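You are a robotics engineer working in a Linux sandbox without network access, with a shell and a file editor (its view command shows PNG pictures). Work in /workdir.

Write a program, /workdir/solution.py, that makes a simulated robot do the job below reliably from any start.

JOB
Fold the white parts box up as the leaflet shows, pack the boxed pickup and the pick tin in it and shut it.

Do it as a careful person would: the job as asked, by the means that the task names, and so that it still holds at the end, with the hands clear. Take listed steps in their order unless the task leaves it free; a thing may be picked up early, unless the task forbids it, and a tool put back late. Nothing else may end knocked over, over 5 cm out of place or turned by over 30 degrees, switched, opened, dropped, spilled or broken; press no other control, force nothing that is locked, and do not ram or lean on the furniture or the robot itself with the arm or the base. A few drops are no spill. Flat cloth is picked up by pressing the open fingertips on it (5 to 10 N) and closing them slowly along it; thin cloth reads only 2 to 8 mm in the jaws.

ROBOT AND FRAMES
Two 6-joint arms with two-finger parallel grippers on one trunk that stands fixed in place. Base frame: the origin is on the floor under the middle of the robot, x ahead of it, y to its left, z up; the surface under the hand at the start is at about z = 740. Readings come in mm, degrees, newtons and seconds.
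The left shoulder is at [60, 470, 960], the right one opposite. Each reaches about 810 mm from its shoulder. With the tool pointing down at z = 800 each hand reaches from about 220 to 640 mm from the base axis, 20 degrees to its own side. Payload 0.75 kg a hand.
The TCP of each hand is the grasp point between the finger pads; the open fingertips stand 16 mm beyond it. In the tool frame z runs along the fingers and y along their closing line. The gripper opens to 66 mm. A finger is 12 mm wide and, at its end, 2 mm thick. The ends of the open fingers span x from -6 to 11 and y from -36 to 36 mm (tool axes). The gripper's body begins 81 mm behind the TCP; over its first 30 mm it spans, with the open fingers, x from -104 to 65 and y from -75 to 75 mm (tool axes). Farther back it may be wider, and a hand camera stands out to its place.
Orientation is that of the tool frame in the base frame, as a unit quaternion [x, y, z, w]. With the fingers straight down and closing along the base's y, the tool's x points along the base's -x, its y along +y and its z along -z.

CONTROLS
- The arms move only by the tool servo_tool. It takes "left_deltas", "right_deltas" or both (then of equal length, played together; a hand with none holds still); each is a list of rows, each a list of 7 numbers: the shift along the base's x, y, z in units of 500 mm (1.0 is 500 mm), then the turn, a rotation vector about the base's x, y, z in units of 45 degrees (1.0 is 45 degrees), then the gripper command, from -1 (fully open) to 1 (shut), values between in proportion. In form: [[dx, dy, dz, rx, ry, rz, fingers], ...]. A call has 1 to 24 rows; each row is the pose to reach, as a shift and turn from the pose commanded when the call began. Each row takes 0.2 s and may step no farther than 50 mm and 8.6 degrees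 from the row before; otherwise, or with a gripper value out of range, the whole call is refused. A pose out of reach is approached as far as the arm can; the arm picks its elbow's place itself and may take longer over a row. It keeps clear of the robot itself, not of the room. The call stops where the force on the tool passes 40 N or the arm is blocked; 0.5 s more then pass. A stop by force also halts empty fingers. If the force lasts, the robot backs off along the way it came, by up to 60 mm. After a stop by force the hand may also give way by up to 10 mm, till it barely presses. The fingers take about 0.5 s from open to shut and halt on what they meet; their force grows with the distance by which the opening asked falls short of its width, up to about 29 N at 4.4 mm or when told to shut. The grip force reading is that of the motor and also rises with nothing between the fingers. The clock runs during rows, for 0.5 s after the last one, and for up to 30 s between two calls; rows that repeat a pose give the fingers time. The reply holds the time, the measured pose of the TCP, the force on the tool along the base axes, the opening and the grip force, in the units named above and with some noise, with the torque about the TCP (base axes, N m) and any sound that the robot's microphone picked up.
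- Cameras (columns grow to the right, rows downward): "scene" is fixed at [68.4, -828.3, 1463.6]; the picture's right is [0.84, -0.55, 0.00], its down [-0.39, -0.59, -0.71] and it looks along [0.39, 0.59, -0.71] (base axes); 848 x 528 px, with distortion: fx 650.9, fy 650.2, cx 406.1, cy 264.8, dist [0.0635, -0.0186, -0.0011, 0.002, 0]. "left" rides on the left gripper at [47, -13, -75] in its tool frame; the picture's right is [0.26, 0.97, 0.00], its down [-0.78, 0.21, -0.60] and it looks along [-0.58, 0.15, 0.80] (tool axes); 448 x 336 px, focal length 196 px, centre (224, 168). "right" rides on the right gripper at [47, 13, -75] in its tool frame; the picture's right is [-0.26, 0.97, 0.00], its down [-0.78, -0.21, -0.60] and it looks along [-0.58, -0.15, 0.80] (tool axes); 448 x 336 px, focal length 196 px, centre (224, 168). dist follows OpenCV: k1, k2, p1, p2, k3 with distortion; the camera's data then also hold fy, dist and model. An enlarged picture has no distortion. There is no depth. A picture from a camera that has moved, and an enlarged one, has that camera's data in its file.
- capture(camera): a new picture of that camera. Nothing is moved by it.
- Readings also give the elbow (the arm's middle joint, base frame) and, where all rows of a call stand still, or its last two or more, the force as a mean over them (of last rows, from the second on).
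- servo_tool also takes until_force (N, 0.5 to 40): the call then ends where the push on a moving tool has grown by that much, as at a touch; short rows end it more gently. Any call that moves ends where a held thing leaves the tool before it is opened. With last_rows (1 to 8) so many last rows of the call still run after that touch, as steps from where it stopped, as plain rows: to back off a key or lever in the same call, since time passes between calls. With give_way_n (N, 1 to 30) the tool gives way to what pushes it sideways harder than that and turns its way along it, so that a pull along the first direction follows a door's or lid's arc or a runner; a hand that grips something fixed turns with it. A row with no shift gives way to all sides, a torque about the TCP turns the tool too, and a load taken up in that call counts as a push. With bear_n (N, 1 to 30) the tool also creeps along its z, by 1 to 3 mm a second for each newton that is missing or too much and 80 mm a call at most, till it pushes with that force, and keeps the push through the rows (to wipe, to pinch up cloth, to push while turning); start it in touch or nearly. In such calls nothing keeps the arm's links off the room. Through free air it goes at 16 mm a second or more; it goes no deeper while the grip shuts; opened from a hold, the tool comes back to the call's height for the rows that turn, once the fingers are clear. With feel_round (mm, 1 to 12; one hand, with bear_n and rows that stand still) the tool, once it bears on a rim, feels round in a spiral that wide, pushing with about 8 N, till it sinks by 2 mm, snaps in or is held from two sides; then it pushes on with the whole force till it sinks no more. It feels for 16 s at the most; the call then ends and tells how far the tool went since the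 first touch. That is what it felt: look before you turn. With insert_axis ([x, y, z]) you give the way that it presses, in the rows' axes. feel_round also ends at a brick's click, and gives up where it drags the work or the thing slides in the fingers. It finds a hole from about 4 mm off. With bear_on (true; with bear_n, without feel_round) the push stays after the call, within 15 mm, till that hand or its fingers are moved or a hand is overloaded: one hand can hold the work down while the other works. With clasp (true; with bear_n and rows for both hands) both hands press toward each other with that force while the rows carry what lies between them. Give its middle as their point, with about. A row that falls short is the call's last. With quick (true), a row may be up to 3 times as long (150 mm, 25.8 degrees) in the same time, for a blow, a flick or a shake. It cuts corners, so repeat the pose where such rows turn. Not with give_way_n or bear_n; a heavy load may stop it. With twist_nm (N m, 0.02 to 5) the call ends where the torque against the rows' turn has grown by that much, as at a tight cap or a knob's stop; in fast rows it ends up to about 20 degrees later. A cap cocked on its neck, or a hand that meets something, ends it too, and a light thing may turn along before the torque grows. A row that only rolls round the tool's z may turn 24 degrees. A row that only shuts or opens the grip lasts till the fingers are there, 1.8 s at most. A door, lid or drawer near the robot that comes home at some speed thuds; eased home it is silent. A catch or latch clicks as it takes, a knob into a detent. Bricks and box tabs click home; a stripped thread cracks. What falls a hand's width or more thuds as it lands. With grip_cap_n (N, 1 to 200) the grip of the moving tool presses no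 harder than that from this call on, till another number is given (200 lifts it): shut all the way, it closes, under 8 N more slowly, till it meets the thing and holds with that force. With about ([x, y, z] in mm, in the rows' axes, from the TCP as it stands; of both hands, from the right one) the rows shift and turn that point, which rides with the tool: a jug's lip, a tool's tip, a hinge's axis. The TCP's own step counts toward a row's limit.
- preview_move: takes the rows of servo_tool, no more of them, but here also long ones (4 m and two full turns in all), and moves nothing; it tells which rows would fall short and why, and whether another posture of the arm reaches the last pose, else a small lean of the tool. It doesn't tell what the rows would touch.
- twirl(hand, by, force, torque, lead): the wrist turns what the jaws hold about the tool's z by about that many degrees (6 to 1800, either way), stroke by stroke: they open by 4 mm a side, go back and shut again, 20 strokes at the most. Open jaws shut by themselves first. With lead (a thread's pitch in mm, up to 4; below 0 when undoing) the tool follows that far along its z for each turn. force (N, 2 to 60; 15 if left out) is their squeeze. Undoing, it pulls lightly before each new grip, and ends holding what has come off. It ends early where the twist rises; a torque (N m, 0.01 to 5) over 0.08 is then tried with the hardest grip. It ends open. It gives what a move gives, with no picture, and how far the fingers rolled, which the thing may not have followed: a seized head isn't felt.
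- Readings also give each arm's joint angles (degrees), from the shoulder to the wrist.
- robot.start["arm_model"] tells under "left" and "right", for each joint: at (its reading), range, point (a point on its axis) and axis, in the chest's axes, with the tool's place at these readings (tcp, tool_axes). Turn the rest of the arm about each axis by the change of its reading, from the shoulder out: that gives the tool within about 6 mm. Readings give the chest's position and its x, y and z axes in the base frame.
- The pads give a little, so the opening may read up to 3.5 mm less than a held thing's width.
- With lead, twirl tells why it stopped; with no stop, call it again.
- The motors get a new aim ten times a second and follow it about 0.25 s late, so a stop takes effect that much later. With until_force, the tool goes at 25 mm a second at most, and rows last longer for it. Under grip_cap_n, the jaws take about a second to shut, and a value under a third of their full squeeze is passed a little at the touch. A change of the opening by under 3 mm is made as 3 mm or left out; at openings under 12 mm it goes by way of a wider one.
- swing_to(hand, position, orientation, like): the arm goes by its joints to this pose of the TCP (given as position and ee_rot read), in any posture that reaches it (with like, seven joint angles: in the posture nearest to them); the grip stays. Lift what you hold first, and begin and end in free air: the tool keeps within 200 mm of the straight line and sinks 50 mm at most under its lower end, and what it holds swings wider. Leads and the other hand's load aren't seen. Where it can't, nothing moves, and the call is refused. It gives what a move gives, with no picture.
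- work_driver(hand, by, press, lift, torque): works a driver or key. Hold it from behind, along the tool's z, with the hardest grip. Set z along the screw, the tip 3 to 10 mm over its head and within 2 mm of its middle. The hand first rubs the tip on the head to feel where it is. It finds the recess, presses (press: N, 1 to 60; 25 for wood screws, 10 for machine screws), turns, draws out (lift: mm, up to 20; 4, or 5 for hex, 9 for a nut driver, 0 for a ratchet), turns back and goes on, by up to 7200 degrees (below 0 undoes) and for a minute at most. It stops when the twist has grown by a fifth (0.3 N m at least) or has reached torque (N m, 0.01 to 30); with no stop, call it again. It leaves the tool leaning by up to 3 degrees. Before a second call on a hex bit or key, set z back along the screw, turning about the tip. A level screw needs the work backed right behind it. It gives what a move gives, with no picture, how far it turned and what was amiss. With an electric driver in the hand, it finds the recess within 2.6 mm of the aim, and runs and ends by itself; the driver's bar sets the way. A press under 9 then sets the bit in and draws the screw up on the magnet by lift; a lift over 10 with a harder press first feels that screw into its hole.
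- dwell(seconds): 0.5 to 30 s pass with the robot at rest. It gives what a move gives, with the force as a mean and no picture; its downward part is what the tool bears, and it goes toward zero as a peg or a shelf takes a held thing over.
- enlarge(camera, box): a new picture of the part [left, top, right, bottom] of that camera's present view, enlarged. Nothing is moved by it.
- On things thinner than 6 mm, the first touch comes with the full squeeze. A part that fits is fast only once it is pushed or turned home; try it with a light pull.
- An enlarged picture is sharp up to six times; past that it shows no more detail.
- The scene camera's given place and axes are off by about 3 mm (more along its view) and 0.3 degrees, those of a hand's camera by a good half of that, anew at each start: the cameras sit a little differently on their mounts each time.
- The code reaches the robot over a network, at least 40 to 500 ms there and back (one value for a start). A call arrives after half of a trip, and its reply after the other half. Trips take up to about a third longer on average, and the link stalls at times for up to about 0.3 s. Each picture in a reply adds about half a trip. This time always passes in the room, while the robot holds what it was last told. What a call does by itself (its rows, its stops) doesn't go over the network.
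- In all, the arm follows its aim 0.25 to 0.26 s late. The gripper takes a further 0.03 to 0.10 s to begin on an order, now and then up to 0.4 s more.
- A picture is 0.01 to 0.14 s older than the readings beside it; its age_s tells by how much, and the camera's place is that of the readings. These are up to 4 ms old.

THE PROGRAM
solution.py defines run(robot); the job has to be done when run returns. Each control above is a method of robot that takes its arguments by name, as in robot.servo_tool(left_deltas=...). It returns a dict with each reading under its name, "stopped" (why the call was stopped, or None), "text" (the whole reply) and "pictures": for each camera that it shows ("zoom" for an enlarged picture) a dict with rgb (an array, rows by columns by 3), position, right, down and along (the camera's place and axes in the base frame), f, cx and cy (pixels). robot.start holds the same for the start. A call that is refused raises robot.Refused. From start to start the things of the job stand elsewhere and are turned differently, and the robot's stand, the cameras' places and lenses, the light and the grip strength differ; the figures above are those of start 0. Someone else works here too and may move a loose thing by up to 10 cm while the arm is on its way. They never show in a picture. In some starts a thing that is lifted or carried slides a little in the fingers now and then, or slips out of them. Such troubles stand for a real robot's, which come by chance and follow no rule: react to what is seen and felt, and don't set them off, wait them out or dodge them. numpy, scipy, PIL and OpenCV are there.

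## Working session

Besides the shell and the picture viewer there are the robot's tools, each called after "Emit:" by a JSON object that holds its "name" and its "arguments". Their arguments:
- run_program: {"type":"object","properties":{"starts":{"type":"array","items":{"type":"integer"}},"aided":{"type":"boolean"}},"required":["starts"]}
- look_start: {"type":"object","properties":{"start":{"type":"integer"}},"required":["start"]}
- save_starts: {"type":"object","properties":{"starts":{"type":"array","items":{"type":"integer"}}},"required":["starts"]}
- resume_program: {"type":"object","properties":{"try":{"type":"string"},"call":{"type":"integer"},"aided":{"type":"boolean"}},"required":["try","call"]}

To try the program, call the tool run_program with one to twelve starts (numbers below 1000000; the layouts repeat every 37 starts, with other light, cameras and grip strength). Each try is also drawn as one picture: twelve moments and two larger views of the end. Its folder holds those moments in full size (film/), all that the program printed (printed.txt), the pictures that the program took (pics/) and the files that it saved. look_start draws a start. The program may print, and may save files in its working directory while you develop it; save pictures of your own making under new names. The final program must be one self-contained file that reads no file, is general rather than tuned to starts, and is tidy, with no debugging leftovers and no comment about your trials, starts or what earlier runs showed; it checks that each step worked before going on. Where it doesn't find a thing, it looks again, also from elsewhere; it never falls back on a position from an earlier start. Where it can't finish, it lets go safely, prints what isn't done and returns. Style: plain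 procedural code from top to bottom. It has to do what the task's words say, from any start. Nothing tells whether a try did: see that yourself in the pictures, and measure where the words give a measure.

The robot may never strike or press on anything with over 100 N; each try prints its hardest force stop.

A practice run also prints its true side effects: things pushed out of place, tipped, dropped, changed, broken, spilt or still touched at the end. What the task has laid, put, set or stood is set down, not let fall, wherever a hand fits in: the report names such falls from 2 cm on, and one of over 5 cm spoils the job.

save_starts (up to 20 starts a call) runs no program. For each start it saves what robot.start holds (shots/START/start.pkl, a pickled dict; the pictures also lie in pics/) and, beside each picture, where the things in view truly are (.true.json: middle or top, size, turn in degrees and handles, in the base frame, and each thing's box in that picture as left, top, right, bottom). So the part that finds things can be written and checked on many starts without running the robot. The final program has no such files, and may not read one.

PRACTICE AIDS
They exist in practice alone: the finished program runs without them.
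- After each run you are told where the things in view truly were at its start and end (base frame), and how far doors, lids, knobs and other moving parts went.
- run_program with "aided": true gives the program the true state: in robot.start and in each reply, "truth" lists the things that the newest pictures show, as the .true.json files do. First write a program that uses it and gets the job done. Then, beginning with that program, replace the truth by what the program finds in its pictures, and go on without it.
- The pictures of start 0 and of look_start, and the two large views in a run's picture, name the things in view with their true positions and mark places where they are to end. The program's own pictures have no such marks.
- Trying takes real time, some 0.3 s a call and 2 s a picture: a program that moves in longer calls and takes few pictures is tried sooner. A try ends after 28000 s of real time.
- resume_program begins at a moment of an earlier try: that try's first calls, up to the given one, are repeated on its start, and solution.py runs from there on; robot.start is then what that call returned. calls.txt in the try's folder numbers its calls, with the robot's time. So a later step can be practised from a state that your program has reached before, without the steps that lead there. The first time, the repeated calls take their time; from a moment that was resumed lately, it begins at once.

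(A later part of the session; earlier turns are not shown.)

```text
truly, at the start (base frame, mm): white parts box middle [423.0, -282.0, 741.0], turned 169.0 degrees; boxed pickup middle [350.0, 32.0, 750.0], turned 159.0 degrees; white parts box inside top [423.0, -284.0, 743.0], turned 169.0 degrees; pick tin middle [304.0, -63.0, 749.0], turned -84.0 degrees; white parts box right lid wing middle [283.0, -471.0, 741.0], turned to 0.0 degrees (shut 90.0, open 0.0); white parts box right back ear middle [293.0, -365.0, 741.0], turned to 0.0 degrees (shut 90.0, open 0.0); white parts box lid middle [383.0, -487.0, 741.0], turned to 0.0 degrees (shut 90.0, open 0.0); white parts box back wall middle [403.0, -387.0, 741.0], turned to -0.0 degrees (shut 90.0, open 0.0); white parts box right front ear middle [334.0, -155.0, 741.0], turned to -0.0 degrees (shut 90.0, open 0.0); white parts box inner wall middle [455.0, -120.0, 741.0], turned to -0.0 degrees (shut 90.0, open 0.0); white parts box lid flap middle [364.0, -583.0, 741.0], turned to 0.0 degrees (shut 90.0, open 0.0); white parts box right side middle [313.0, -260.0, 741.0], turned to -0.0 degrees (shut 90.0, open 0.0); white parts box left lid wing middle [482.0, -510.0, 741.0], turned to 0.0 degrees (shut 90.0, open 0.0); white parts box wall top middle [449.0, -148.0, 741.0], turned to -0.0 degrees (shut 90.0, open 0.0); white parts box left back ear middle [513.0, -408.0, 741.0], turned to 0.0 degrees (shut 90.0, open 0.0); white parts box front wall middle [444.0, -177.0, 741.0], turned to -0.0 degrees (shut 90.0, open 0.0)
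truly, at the end (base frame, mm): white parts box middle [392.0, -48.0, 741.0], turned -180.0 degrees; white parts box inside top [392.0, -50.0, 743.0], turned -180.0 degrees; red jack plug middle [373.0, 427.0, 747.0], turned -90.0 degrees; bush nut middle [241.0, -655.0, 753.0], turned -90.0 degrees; bush nut middle [241.0, -697.0, 753.0], turned -90.0 degrees; green power plug middle [383.0, 352.0, 745.0], turned -90.0 degrees; green power lead middle [290.0, 321.0, 743.0]; bush nut middle [241.0, -739.0, 753.0], turned -90.0 degrees; green power plug middle [383.0, 288.0, 745.0], turned -90.0 degrees; peg board middle [224.0, -760.0, 749.0], turned -90.0 degrees; wiring chart middle [686.0, 600.0, 873.0], turned -90.0 degrees; machine head middle [226.0, -933.0, 759.0], turned 90.0 degrees
truly, parts that move: white parts box right lid wing turns from 90 (shut) to 0 (open) degrees: 0 at the start, 0 to 172 on the way, 90.4 at the end; white parts box right back ear turns from 90 (shut) to 0 (open) degrees: 0 at the start, -53.5 to 172 on the way, 89.5 at the end; white parts box lid turns from 90 (shut) to 0 (open) degrees: 0 at the start, -0.3 to 94.8 on the way, 94.8 at the end; white parts box back wall turns from 90 (shut) to 0 (open) degrees: -0 at the start, -0.4 to 90.6 on the way, 87.7 at the end; white parts box right front ear turns from 90 (shut) to 0 (open) degrees: -0 at the start, -53.2 to 172 on the way, 89.6 at the end; white parts box inner wall turns from 90 (shut) to 0 (open) degrees: -0 at the start, -0.1 to 108.8 on the way, 87.5 at the end; white parts box lid flap turns from 90 (shut) to 0 (open) degrees: 0 at the start, 0 to 115.9 on the way, 84.9 at the end; white parts box right side turns from 90 (shut) to 0 (open) degrees: -0 at the start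, -0 to 156.2 on the way, 89.9 at the end
The box is folded, packed and shut.

start 83: the program ran to its end; ended at 1894 s after 874 calls; force stops 2, the hardest at 40 N; side effects: none; picture: runs/062_start83/film.png
truly, at the start (base frame, mm): white parts box middle [406.0, -213.0, 741.0], turned -171.0 degrees; boxed pickup middle [608.0, 135.0, 750.0], turned -8.0 degrees; white parts box inside top [406.0, -215.0, 743.0], turned -171.0 degrees; pick tin middle [423.0, 111.0, 749.0], turned -96.0 degrees; white parts box back wall middle [423.0, -319.0, 741.0], turned to -0.0 degrees (shut 90.0, open 0.0); white parts box left side middle [517.0, -196.0, 741.0], turned to 0.0 degrees (shut 90.0, open 0.0); white parts box left back ear middle [533.0, -301.0, 741.0], turned to 0.0 degrees (shut 90.0, open 0.0); white parts box front wall middle [389.0, -107.0, 741.0], turned to -0.0 degrees (shut 90.0, open 0.0); white parts box right side middle [295.0, -231.0, 741.0], turned to -0.0 degrees (shut 90.0, open 0.0); white parts box right back ear middle [312.0, -336.0, 741.0], turned to 0.0 degrees (shut 90.0, open 0.0); white parts box left front ear middle [500.0, -89.0, 741.0], turned to -0.0 degrees (shut 90.0, open 0.0); white parts box lid middle [439.0, -420.0, 741.0], turned to 0.0 degrees (shut 90.0, open 0.0); white parts box wall top middle [385.0, -79.0, 741.0], turned to -0.0 degrees (shut 90.0, open 0.0); white parts box left lid wing middle [540.0, -407.0, 741.0], turned to 0.0 degrees (shut 90.0, open 0.0); white parts box inner wall middle [380.0, -51.0, 741.0], turned to -0.0 degrees (shut 90.0, open 0.0); white parts box right front ear middle [279.0, -124.0, 741.0], turned to -0.0 degrees (shut 90.0, open 0.0)
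truly, at the end (base frame, mm): white parts box middle [385.0, -41.0, 741.0], turned -179.0 degrees; white parts box inside top [385.0, -43.0, 743.0], turned -179.0 degrees; red jack plug middle [473.0, 427.0, 747.0], turned -90.0 degrees; bush nut middle [341.0, -655.0, 753.0], turned -90.0 degrees; green power lead middle [390.0, 321.0, 743.0]; bush nut middle [341.0, -697.0, 753.0], turned -90.0 degrees; green power plug middle [483.0, 352.0, 745.0], turned -90.0 degrees; bush nut middle [341.0, -739.0, 753.0], turned -90.0 degrees; green power plug middle [483.0, 288.0, 745.0], turned -90.0 degrees; peg board middle [324.0, -760.0, 749.0], turned -90.0 degrees; white parts box back wall middle [387.0, -124.0, 767.0], turned to 87.7 degrees (shut 90.0, open 0.0)
truly, parts that move: white parts box back wall turns from 90 (shut) to 0 (open) degrees: -0 at the start, -0.5 to 90.6 on the way, 87.7 at the end; white parts box left side turns from 90 (shut) to 0 (open) degrees: 0 at the start, 0 to 155 on the way, 89.8 at the end; white parts box left back ear turns from 90 (shut) to 0 (open) degrees: 0 at the start, -49.4 to 172 on the way, 89.5 at the end; white parts box front wall turns from 90 (shut) to 0 (open) degrees: -0 at the start, -0.2 to 90.6 on the way, 89.5 at the end; white parts box right side turns from 90 (shut) to 0 (open) degrees: -0 at the start, -0 to 158.6 on the way, 91 at the end; white parts box right back ear turns from 90 (shut) to 0 (open) degrees: 0 at the start, -62.5 to 172 on the way, 89.5 at the end; white parts box left front ear turns from 90 (shut) to 0 (open) degrees: -0 at the start, -49.1 to 172 on the way, 89.6 at the end; white parts box lid turns from 90 (shut) to 0 (open) degrees: 0 at the start, -0.4 to 94.8 on the way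, 94.8 at the end
raise_sides: the box is not where it was
The box is folded, packed and shut.

start 47: the program ran to its end; ended at 1783 s after 828 calls; force stops 0; side effects: none; picture: runs/062_start47/film.png
truly, at the start (base frame, mm): white parts box middle [404.0, -153.0, 741.0], turned -150.0 degrees; boxed pickup middle [451.0, 82.0, 750.0], turned 46.0 degrees; white parts box inside top [405.0, -155.0, 743.0], turned -150.0 degrees; pick tin middle [448.0, 220.0, 749.0], turned 73.0 degrees; white parts box right side middle [307.0, -209.0, 741.0], turned to -0.0 degrees (shut 90.0, open 0.0); white parts box back wall middle [458.0, -246.0, 741.0], turned to -0.0 degrees (shut 90.0, open 0.0); white parts box right back ear middle [360.0, -302.0, 741.0], turned to 0.0 degrees (shut 90.0, open 0.0); white parts box front wall middle [351.0, -60.0, 741.0], turned to -0.0 degrees (shut 90.0, open 0.0); white parts box right front ear middle [253.0, -116.0, 741.0], turned to -0.0 degrees (shut 90.0, open 0.0); white parts box wall top middle [336.0, -35.0, 741.0], turned to -0.0 degrees (shut 90.0, open 0.0); white parts box left side middle [501.0, -97.0, 741.0], turned to 0.0 degrees (shut 90.0, open 0.0); white parts box inner wall middle [322.0, -11.0, 741.0], turned to -0.0 degrees (shut 90.0, open 0.0); white parts box left back ear middle [554.0, -190.0, 741.0], turned to 0.0 degrees (shut 90.0, open 0.0); white parts box left front ear middle [448.0, -4.0, 741.0], turned to -0.0 degrees (shut 90.0, open 0.0); white parts box lid middle [508.0, -335.0, 741.0], turned to 0.0 degrees (shut 90.0, open 0.0); white parts box right lid wing middle [422.0, -388.0, 741.0], turned to 0.0 degrees (shut 90.0, open 0.0)
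truly, at the end (base frame, mm): white parts box middle [393.0, -46.0, 741.0], turned -179.0 degrees; white parts box inside top [393.0, -48.0, 743.0], turned -179.0 degrees; bush nut middle [341.0, -655.0, 753.0], turned -90.0 degrees; bush nut middle [341.0, -697.0, 753.0], turned -90.0 degrees; red jack plug middle [473.0, 427.0, 747.0], turned -90.0 degrees; green power lead middle [390.0, 321.0, 743.0]; peg board middle [324.0, -760.0, 749.0], turned -90.0 degrees; green power plug middle [483.0, 352.0, 745.0], turned -90.0 degrees; green power plug middle [483.0, 288.0, 745.0], turned -90.0 degrees
truly, parts that move: white parts box right side turns from 90 (shut) to 0 (open) degrees: -0 at the start, -0 to 161.2 on the way, 91.1 at the end; white parts box back wall turns from 90 (shut) to 0 (open) degrees: -0 at the start, -0.4 to 90.6 on the way, 87.7 at the end; white parts box right back ear turns from 90 (shut) to 0 (open) degrees: 0 at the start, -71.8 to 172 on the way, 89.9 at the end; white parts box front wall turns from 90 (shut) to 0 (open) degrees: -0 at the start, -0.2 to 90.6 on the way, 89.4 at the end; white parts box right front ear turns from 90 (shut) to 0 (open) degrees: -0 at the start, -71.6 to 172 on the way, 89.6 at the end; white parts box wall top turns from 90 (shut) to 0 (open) degrees: -0 at the start, -0.2 to 94.1 on the way, 90.7 at the end; white parts box left side turns from 90 (shut) to 0 (open) degrees: 0 at the start, 0 to 153.6 on the way, 89.7 at the end; white parts box inner wall turns from 90 (shut) to 0 (open) degrees: -0 at the start, -0.1 to 104.9 on the way, 88.5 at the end
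The box is folded, packed and shut.

start 86: the program ran to its end; ended at 1587 s after 783 calls; force stops 0; side effects: none; picture: runs/062_start86/film.png
truly, at the start (base frame, mm): white parts box middle [425.0, -79.0, 741.0], turned -175.0 degrees; boxed pickup middle [501.0, 188.0, 750.0], turned -14.0 degrees; white parts box inside top [425.0, -81.0, 743.0], turned -175.0 degrees; pick tin middle [392.0, 169.0, 749.0], turned -171.0 degrees; white parts box back wall middle [433.0, -186.0, 741.0], turned to -0.0 degrees (shut 90.0, open 0.0); white parts box right back ear middle [321.0, -194.0, 741.0], turned to 0.0 degrees (shut 90.0, open 0.0); white parts box right side middle [313.0, -88.0, 741.0], turned to -0.0 degrees (shut 90.0, open 0.0); white parts box lid middle [441.0, -287.0, 741.0], turned to 0.0 degrees (shut 90.0, open 0.0); white parts box left back ear middle [545.0, -176.0, 741.0], turned to 0.0 degrees (shut 90.0, open 0.0); white parts box left side middle [536.0, -70.0, 741.0], turned to 0.0 degrees (shut 90.0, open 0.0); white parts box right lid wing middle [340.0, -299.0, 741.0], turned to 0.0 degrees (shut 90.0, open 0.0); white parts box front wall middle [416.0, 28.0, 741.0], turned to -0.0 degrees (shut 90.0, open 0.0); white parts box right front ear middle [304.0, 20.0, 741.0], turned to -0.0 degrees (shut 90.0, open 0.0); white parts box wall top middle [414.0, 57.0, 741.0], turned to -0.0 degrees (shut 90.0, open 0.0); white parts box left lid wing middle [543.0, -283.0, 741.0], turned to 0.0 degrees (shut 90.0, open 0.0); white parts box left front ear middle [528.0, 37.0, 741.0], turned to -0.0 degrees (shut 90.0, open 0.0)
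truly, at the end (base frame, mm): white parts box middle [390.0, -33.0, 741.0], turned 178.0 degrees; white parts box inside top [390.0, -34.0, 743.0], turned 178.0 degrees; bush nut middle [341.0, -555.0, 753.0], turned -90.0 degrees; green power lead middle [390.0, 421.0, 743.0]; bush nut middle [341.0, -597.0, 753.0], turned -90.0 degrees; bush nut middle [341.0, -639.0, 753.0], turned -90.0 degrees; red jack plug middle [473.0, 527.0, 747.0], turned -90.0 degrees; green power plug middle [483.0, 452.0, 745.0], turned -90.0 degrees; peg board middle [324.0, -660.0, 749.0], turned -90.0 degrees; green power plug middle [483.0, 388.0, 745.0], turned -90.0 degrees; white parts box right back ear middle [329.0, -108.0, 767.0], turned to 89.8 degrees (shut 90.0, open 0.0); white parts box back wall middle [387.0, -115.0, 767.0], turned to 87.9 degrees (shut 90.0, open 0.0); machine head middle [326.0, -833.0, 759.0], turned 90.0 degrees
truly, parts that move: white parts box back wall turns from 90 (shut) to 0 (open) degrees: -0 at the start, -0.3 to 90.6 on the way, 87.9 at the end; white parts box right back ear turns from 90 (shut) to 0 (open) degrees: 0 at the start, -51.3 to 172 on the way, 89.8 at the end; white parts box right side turns from 90 (shut) to 0 (open) degrees: -0 at the start, -0 to 155.5 on the way, 89.7 at the end; white parts box lid turns from 90 (shut) to 0 (open) degrees: 0 at the start, -0.2 to 94.5 on the way, 94.5 at the end; white parts box left back ear turns from 90 (shut) to 0 (open) degrees: 0 at the start, -67.7 to 172 on the way, 89.5 at the end; white parts box left side turns from 90 (shut) to 0 (open) degrees: 0 at the start, 0 to 160.3 on the way, 89.7 at the end; white parts box right lid wing turns from 90 (shut) to 0 (open) degrees: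 0 at the start, 0 to 172 on the way, 91.6 at the end; white parts box front wall turns from 90 (shut) to 0 (open) degrees: -0 at the start, -0.2 to 90.6 on the way, 89.5 at the end
The box is folded, packed and shut.

start 88: the program ran to its end; ended at 1918 s after 889 calls; force stops 0; side effects: none; picture: runs/062_start88/film.png
truly, at the start (base frame, mm): white parts box middle [358.0, -42.0, 741.0], turned -149.0 degrees; boxed pickup middle [363.0, 201.0, 750.0], turned -108.0 degrees; white parts box inside top [359.0, -43.0, 743.0], turned -149.0 degrees; pick tin middle [317.0, 329.0, 749.0], turned -109.0 degrees; white parts box right side middle [262.0, -100.0, 741.0], turned to -0.0 degrees (shut 90.0, open 0.0); white parts box front wall middle [303.0, 50.0, 741.0], turned to -0.0 degrees (shut 90.0, open 0.0); white parts box back wall middle [414.0, -133.0, 741.0], turned to -0.0 degrees (shut 90.0, open 0.0); white parts box left side middle [454.0, 16.0, 741.0], turned to 0.0 degrees (shut 90.0, open 0.0); white parts box wall top middle [288.0, 75.0, 741.0], turned to -0.0 degrees (shut 90.0, open 0.0); white parts box right front ear middle [207.0, -7.0, 741.0], turned to -0.0 degrees (shut 90.0, open 0.0); white parts box right back ear middle [317.0, -191.0, 741.0], turned to 0.0 degrees (shut 90.0, open 0.0); white parts box left front ear middle [398.0, 108.0, 741.0], turned to -0.0 degrees (shut 90.0, open 0.0); white parts box left back ear middle [509.0, -75.0, 741.0], turned to 0.0 degrees (shut 90.0, open 0.0); white parts box inner wall middle [273.0, 99.0, 741.0], turned to -0.0 degrees (shut 90.0, open 0.0); white parts box lid middle [466.0, -221.0, 741.0], turned to 0.0 degrees (shut 90.0, open 0.0);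 white parts box right lid wing middle [381.0, -276.0, 741.0], turned to 0.0 degrees (shut 90.0, open 0.0)
truly, at the end (base frame, mm): white parts box middle [395.0, -17.0, 741.0], turned -178.0 degrees; boxed pickup middle [362.0, -30.0, 753.0], turned 92.0 degrees; white parts box inside top [395.0, -19.0, 743.0], turned -178.0 degrees; pick tin middle [437.0, -9.0, 752.0], turned 115.0 degrees; bush nut middle [291.0, -505.0, 753.0], turned -90.0 degrees; bush nut middle [291.0, -547.0, 753.0], turned -90.0 degrees; green power lead middle [340.0, 471.0, 743.0]; bush nut middle [291.0, -589.0, 753.0], turned -90.0 degrees; white parts box lid flap middle [405.0, -267.0, 875.0], turned to 44.1 degrees (shut 90.0, open 0.0); green power plug middle [433.0, 502.0, 745.0], turned -90.0 degrees; green power plug middle [433.0, 438.0, 745.0], turned -90.0 degrees; peg board middle [274.0, -610.0, 749.0], turned -90.0 degrees; red jack plug middle [423.0, 577.0, 747.0], turned -90.0 degrees; white parts box right lid wing middle [321.0, -200.0, 822.0], turned to 91.0 degrees (shut 90.0, open 0.0); white parts box lid middle [403.0, -206.0, 805.0], turned to 24.1 degrees (shut 90.0, open 0.0); white parts box left lid wing middle [483.0, -193.0, 822.0], turned to 92.1 degrees (shut 90.0, open 0.0)
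truly, parts that move: white parts box right side turns from 90 (shut) to 0 (open) degrees: -0 at the start, -0 to 160.4 on the way, 89.8 at the end; white parts box front wall turns from 90 (shut) to 0 (open) degrees: -0 at the start, -0.2 to 90.6 on the way, 89.5 at the end; white parts box back wall turns from 90 (shut) to 0 (open) degrees: -0 at the start, -0.2 to 42 on the way, 15.8 at the end; white parts box left side turns from 90 (shut) to 0 (open) degrees: 0 at the start, 0 to 153.3 on the way, 89.8 at the end; white parts box wall top turns from 90 (shut) to 0 (open) degrees: -0 at the start, -0 to 97.9 on the way, 94.5 at the end; white parts box right front ear turns from 90 (shut) to 0 (open) degrees: -0 at the start, -68.9 to 172 on the way, 89.6 at the end; white parts box right back ear turns from 90 (shut) to 0 (open) degrees: 0 at the start, -69.1 to 172 on the way, 86.7 at the end; white parts box left front ear turns from 90 (shut) to 0 (open) degrees: -0 at the start, -42.8 to 172 on the way, 89.6 at the end
shut: the lid does not come up
shut: the lid does not come up
shut: the lid does not come up
shut: the lid does not come up
Not done: shut

start 55: the program ran to its end; ended at 2011 s after 890 calls; force stops 0; side effects: none; picture: runs/062_start55/film.png
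truly, at the start (base frame, mm): white parts box middle [368.0, -14.0, 741.0], turned -155.0 degrees; boxed pickup middle [524.0, 282.0, 750.0], turned 83.0 degrees; white parts box inside top [369.0, -15.0, 743.0], turned -155.0 degrees; pick tin middle [403.0, 273.0, 749.0], turned 145.0 degrees; white parts box right side middle [266.0, -61.0, 741.0], turned to 0.0 degrees (shut 90.0, open 0.0); white parts box front wall middle [323.0, 84.0, 741.0], turned to -0.0 degrees (shut 90.0, open 0.0); white parts box back wall middle [413.0, -111.0, 741.0], turned to -0.0 degrees (shut 90.0, open 0.0); white parts box left side middle [470.0, 33.0, 741.0], turned to 0.0 degrees (shut 90.0, open 0.0); white parts box wall top middle [311.0, 110.0, 741.0], turned to -0.0 degrees (shut 90.0, open 0.0); white parts box right front ear middle [221.0, 37.0, 741.0], turned to -0.0 degrees (shut 90.0, open 0.0); white parts box right back ear middle [312.0, -158.0, 741.0], turned to 0.0 degrees (shut 90.0, open 0.0); white parts box inner wall middle [299.0, 136.0, 741.0], turned to -0.0 degrees (shut 90.0, open 0.0); white parts box left front ear middle [425.0, 131.0, 741.0], turned to -0.0 degrees (shut 90.0, open 0.0); white parts box left back ear middle [515.0, -63.0, 741.0], turned to 0.0 degrees (shut 90.0, open 0.0); green power plug middle [433.0, 388.0, 745.0], turned -90.0 degrees; white parts box lid middle [456.0, -204.0, 741.0], turned to 0.0 degrees (shut 90.0, open 0.0)
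truly, at the end (base frame, mm): white parts box middle [392.0, -43.0, 741.0], turned -178.0 degrees; white parts box inside top [393.0, -45.0, 743.0], turned -178.0 degrees; bush nut middle [291.0, -555.0, 753.0], turned -90.0 degrees; green power lead middle [340.0, 421.0, 743.0]; bush nut middle [291.0, -597.0, 753.0], turned -90.0 degrees; red jack plug middle [423.0, 527.0, 747.0], turned -90.0 degrees; green power plug middle [433.0, 452.0, 745.0], turned -90.0 degrees; green power plug middle [433.0, 388.0, 745.0], turned -90.0 degrees; bush nut middle [291.0, -639.0, 753.0], turned -90.0 degrees; peg board middle [274.0, -660.0, 749.0], turned -90.0 degrees; white parts box back wall middle [395.0, -126.0, 767.0], turned to 87.7 degrees (shut 90.0, open 0.0); machine head middle [276.0, -833.0, 759.0], turned 90.0 degrees
truly, parts that move: white parts box right side turns from 90 (shut) to 0 (open) degrees: 0 at the start, 0 to 157.5 on the way, 89.8 at the end; white parts box front wall turns from 90 (shut) to 0 (open) degrees: -0 at the start, -0.2 to 90.7 on the way, 89.5 at the end; white parts box back wall turns from 90 (shut) to 0 (open) degrees: -0 at the start, -0.4 to 90.7 on the way, 87.7 at the end; white parts box left side turns from 90 (shut) to 0 (open) degrees: 0 at the start, 0 to 153.8 on the way, 89.8 at the end; white parts box wall top turns from 90 (shut) to 0 (open) degrees: -0 at the start, -0.2 to 97.6 on the way, 94.6 at the end; white parts box right front ear turns from 90 (shut) to 0 (open) degrees: -0 at the start, -58.3 to 172 on the way, 89.6 at the end; white parts box right back ear turns from 90 (shut) to 0 (open) degrees: 0 at the start, -58.5 to 172 on the way, 89.5 at the end; white parts box inner wall turns from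 90 (shut) to 0 (open) degrees: -0 at the start, -0.1 to 108.1 on the way, 84.5 at the end
close_front: the box is not where it was
The box is folded, packed and shut.

start 56: the program ran to its end; ended at 1664 s after 854 calls; force stops 2, the hardest at 40 N; side effects: none; picture: runs/062_start56/film.png
truly, at the start (base frame, mm): white parts box middle [463.0, -67.0, 741.0], turned 174.0 degrees; boxed pickup middle [417.0, 208.0, 750.0], turned -131.0 degrees; white parts box inside top [463.0, -69.0, 743.0], turned 174.0 degrees; pick tin middle [347.0, 106.0, 749.0], turned -173.0 degrees; white parts box right back ear middle [341.0, -163.0, 741.0], turned to 0.0 degrees (shut 90.0, open 0.0); white parts box right side middle [352.0, -56.0, 741.0], turned to 0.0 degrees (shut 90.0, open 0.0); white parts box back wall middle [453.0, -174.0, 741.0], turned to 0.0 degrees (shut 90.0, open 0.0); white parts box right lid wing middle [341.0, -269.0, 741.0], turned to 0.0 degrees (shut 90.0, open 0.0); white parts box right front ear middle [363.0, 51.0, 741.0], turned to -0.0 degrees (shut 90.0, open 0.0); white parts box lid middle [443.0, -276.0, 741.0], turned to 0.0 degrees (shut 90.0, open 0.0); white parts box front wall middle [474.0, 39.0, 741.0], turned to 0.0 degrees (shut 90.0, open 0.0); white parts box wall top middle [477.0, 68.0, 741.0], turned to -0.0 degrees (shut 90.0, open 0.0); white parts box left back ear middle [564.0, -185.0, 741.0], turned to 0.0 degrees (shut 90.0, open 0.0); white parts box left side middle [575.0, -78.0, 741.0], turned to 0.0 degrees (shut 90.0, open 0.0); white parts box inner wall middle [480.0, 96.0, 741.0], turned to -0.0 degrees (shut 90.0, open 0.0); white parts box left lid wing middle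 [544.0, -289.0, 741.0], turned to 0.0 degrees (shut 90.0, open 0.0)
truly, at the end (base frame, mm): white parts box middle [394.0, -44.0, 741.0], turned -178.0 degrees; white parts box inside top [394.0, -46.0, 743.0], turned -178.0 degrees; bush nut middle [341.0, -555.0, 753.0], turned -90.0 degrees; green power lead middle [390.0, 421.0, 743.0]; bush nut middle [341.0, -597.0, 753.0], turned -90.0 degrees; bush nut middle [341.0, -639.0, 753.0], turned -90.0 degrees; red jack plug middle [473.0, 527.0, 747.0], turned -90.0 degrees; green power plug middle [483.0, 452.0, 745.0], turned -90.0 degrees; peg board middle [324.0, -660.0, 749.0], turned -90.0 degrees; green power plug middle [483.0, 388.0, 745.0], turned -90.0 degrees; white parts box right back ear middle [339.0, -124.0, 767.0], turned to 89.5 degrees (shut 90.0, open 0.0); white parts box back wall middle [397.0, -127.0, 767.0], turned to 87.7 degrees (shut 90.0, open 0.0); machine head middle [326.0, -833.0, 759.0], turned 90.0 degrees
truly, parts that move: white parts box right back ear turns from 90 (shut) to 0 (open) degrees: 0 at the start, -64 to 172 on the way, 89.5 at the end; white parts box right side turns from 90 (shut) to 0 (open) degrees: 0 at the start, 0 to 159.2 on the way, 91 at the end; white parts box back wall turns from 90 (shut) to 0 (open) degrees: 0 at the start, -0.7 to 90.6 on the way, 87.7 at the end; white parts box right lid wing turns from 90 (shut) to 0 (open) degrees: 0 at the start, 0 to 169.9 on the way, 90.6 at the end; white parts box right front ear turns from 90 (shut) to 0 (open) degrees: -0 at the start, -63.8 to 172 on the way, 89.6 at the end; white parts box lid turns from 90 (shut) to 0 (open) degrees: 0 at the start, -0.2 to 94.8 on the way, 94.7 at the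 end; white parts box front wall turns from 90 (shut) to 0 (open) degrees: 0 at the start, -0.2 to 90.5 on the way, 89.5 at the end; white parts box wall top turns from 90 (shut) to 0 (open) degrees: -0 at the start, -0 to 97.3 on the way, 94.5 at the end
The box is folded, packed and shut.

start 111: the program ran to its end; ended at 1820 s after 785 calls; force stops 0; side effects: none; picture: runs/062_start111/film.png
truly, at the start (base frame, mm): white parts box middle [440.0, -264.0, 741.0], turned 179.0 degrees; boxed pickup middle [420.0, 114.0, 750.0], turned 105.0 degrees; white parts box inside top [440.0, -266.0, 743.0], turned 179.0 degrees; pick tin middle [436.0, -1.0, 749.0], turned -179.0 degrees; white parts box back wall middle [438.0, -372.0, 741.0], turned to -0.0 degrees (shut 90.0, open 0.0); white parts box lid middle [437.0, -474.0, 741.0], turned to 0.0 degrees (shut 90.0, open 0.0); white parts box right back ear middle [326.0, -370.0, 741.0], turned to 0.0 degrees (shut 90.0, open 0.0); white parts box left back ear middle [550.0, -373.0, 741.0], turned to 0.0 degrees (shut 90.0, open 0.0); white parts box right lid wing middle [335.0, -475.0, 741.0], turned to 0.0 degrees (shut 90.0, open 0.0); white parts box left lid wing middle [539.0, -478.0, 741.0], turned to 0.0 degrees (shut 90.0, open 0.0); white parts box right side middle [328.0, -263.0, 741.0], turned to 0.0 degrees (shut 90.0, open 0.0); white parts box left side middle [552.0, -266.0, 741.0], turned to 0.0 degrees (shut 90.0, open 0.0); white parts box inner wall middle [442.0, -100.0, 741.0], turned to -0.0 degrees (shut 90.0, open 0.0); white parts box lid flap middle [436.0, -571.0, 741.0], turned to 0.0 degrees (shut 90.0, open 0.0); green power plug middle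 [433.0, 238.0, 745.0], turned -90.0 degrees; white parts box wall top middle [442.0, -128.0, 741.0], turned to -0.0 degrees (shut 90.0, open 0.0)
truly, at the end (base frame, mm): white parts box middle [400.0, -37.0, 741.0], turned -178.0 degrees; white parts box inside top [400.0, -39.0, 743.0], turned -178.0 degrees; bush nut middle [291.0, -705.0, 753.0], turned -90.0 degrees; red jack plug middle [423.0, 377.0, 747.0], turned -90.0 degrees; bush nut middle [291.0, -747.0, 753.0], turned -90.0 degrees; green power lead middle [340.0, 271.0, 743.0]; green power plug middle [433.0, 302.0, 745.0], turned -90.0 degrees; bush nut middle [291.0, -789.0, 753.0], turned -90.0 degrees; peg board middle [274.0, -810.0, 749.0], turned -90.0 degrees; green power plug middle [433.0, 238.0, 745.0], turned -90.0 degrees
truly, parts that move: white parts box back wall turns from 90 (shut) to 0 (open) degrees: -0 at the start, -0.5 to 90.6 on the way, 87.7 at the end; white parts box lid turns from 90 (shut) to 0 (open) degrees: 0 at the start, -0.3 to 94.8 on the way, 94.8 at the end; white parts box right back ear turns from 90 (shut) to 0 (open) degrees: 0 at the start, -55.5 to 172 on the way, 89.5 at the end; white parts box left back ear turns from 90 (shut) to 0 (open) degrees: 0 at the start, -50 to 172 on the way, 89.5 at the end; white parts box right lid wing turns from 90 (shut) to 0 (open) degrees: 0 at the start, 0 to 172 on the way, 93.7 at the end; white parts box left lid wing turns from 90 (shut) to 0 (open) degrees: 0 at the start, 0 to 170.6 on the way, 90.4 at the end; white parts box right side turns from 90 (shut) to 0 (open) degrees: 0 at the start, 0 to 156.6 on the way, 89.8 at the end; white parts box left side turns from 90 (shut) to 0 (open) degrees: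 0 at the start, 0 to 155 on the way, 89.8 at the end
The box is folded, packed and shut.

start 91: the program ran to its end; ended at 1904 s after 905 calls; force stops 1, the hardest at 40 N; side effects: none; picture: runs/062_start91/film.png
truly, at the start (base frame, mm): white parts box middle [412.0, -92.0, 741.0], turned 153.0 degrees; boxed pickup middle [351.0, 157.0, 750.0], turned -21.0 degrees; white parts box inside top [412.0, -93.0, 743.0], turned 153.0 degrees; pick tin middle [486.0, 217.0, 749.0], turned 53.0 degrees; white parts box right back ear middle [264.0, -135.0, 741.0], turned to 0.0 degrees (shut 90.0, open 0.0); white parts box back wall middle [363.0, -187.0, 741.0], turned to -0.0 degrees (shut 90.0, open 0.0); white parts box right side middle [313.0, -40.0, 741.0], turned to -0.0 degrees (shut 90.0, open 0.0); white parts box right lid wing middle [224.0, -234.0, 741.0], turned to 0.0 degrees (shut 90.0, open 0.0); white parts box lid middle [316.0, -278.0, 741.0], turned to 0.0 degrees (shut 90.0, open 0.0); white parts box left back ear middle [463.0, -238.0, 741.0], turned to 0.0 degrees (shut 90.0, open 0.0); white parts box right front ear middle [362.0, 55.0, 741.0], turned to -0.0 degrees (shut 90.0, open 0.0); white parts box front wall middle [462.0, 3.0, 741.0], turned to -0.0 degrees (shut 90.0, open 0.0); white parts box left side middle [512.0, -143.0, 741.0], turned to 0.0 degrees (shut 90.0, open 0.0); white parts box wall top middle [475.0, 29.0, 741.0], turned to -0.0 degrees (shut 90.0, open 0.0); white parts box left lid wing middle [405.0, -327.0, 741.0], turned to 0.0 degrees (shut 90.0, open 0.0); white parts box inner wall middle [488.0, 54.0, 741.0], turned to -0.0 degrees (shut 90.0, open 0.0)
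truly, at the end (base frame, mm): white parts box middle [395.0, -36.0, 741.0], turned -179.0 degrees; white parts box inside top [395.0, -38.0, 743.0], turned -179.0 degrees; bush nut middle [341.0, -605.0, 753.0], turned -90.0 degrees; green power lead middle [390.0, 371.0, 743.0]; red jack plug middle [473.0, 477.0, 747.0], turned -90.0 degrees; bush nut middle [341.0, -647.0, 753.0], turned -90.0 degrees; green power plug middle [483.0, 402.0, 745.0], turned -90.0 degrees; bush nut middle [341.0, -689.0, 753.0], turned -90.0 degrees; green power plug middle [483.0, 338.0, 745.0], turned -90.0 degrees; peg board middle [324.0, -710.0, 749.0], turned -90.0 degrees; white parts box right back ear middle [339.0, -116.0, 767.0], turned to 89.5 degrees (shut 90.0, open 0.0); white parts box back wall middle [397.0, -118.0, 767.0], turned to 87.7 degrees (shut 90.0, open 0.0)
truly, parts that move: white parts box right back ear turns from 90 (shut) to 0 (open) degrees: 0 at the start, -54.5 to 172 on the way, 89.5 at the end; white parts box back wall turns from 90 (shut) to 0 (open) degrees: -0 at the start, -0.1 to 90.6 on the way, 87.7 at the end; white parts box right side turns from 90 (shut) to 0 (open) degrees: -0 at the start, -0 to 156.4 on the way, 90.2 at the end; white parts box right lid wing turns from 90 (shut) to 0 (open) degrees: 0 at the start, 0 to 172 on the way, 91.1 at the end; white parts box lid turns from 90 (shut) to 0 (open) degrees: 0 at the start, -0.2 to 94.8 on the way, 94.8 at the end; white parts box left back ear turns from 90 (shut) to 0 (open) degrees: 0 at the start, -58.5 to 172 on the way, 89.5 at the end; white parts box right front ear turns from 90 (shut) to 0 (open) degrees: -0 at the start, -54.2 to 172 on the way, 89.6 at the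 end; white parts box front wall turns from 90 (shut) to 0 (open) degrees: -0 at the start, -0.2 to 90 on the way, 89.5 at the end
carrying the tin: the left hand was stopped on its way
The box is folded, packed and shut.
```

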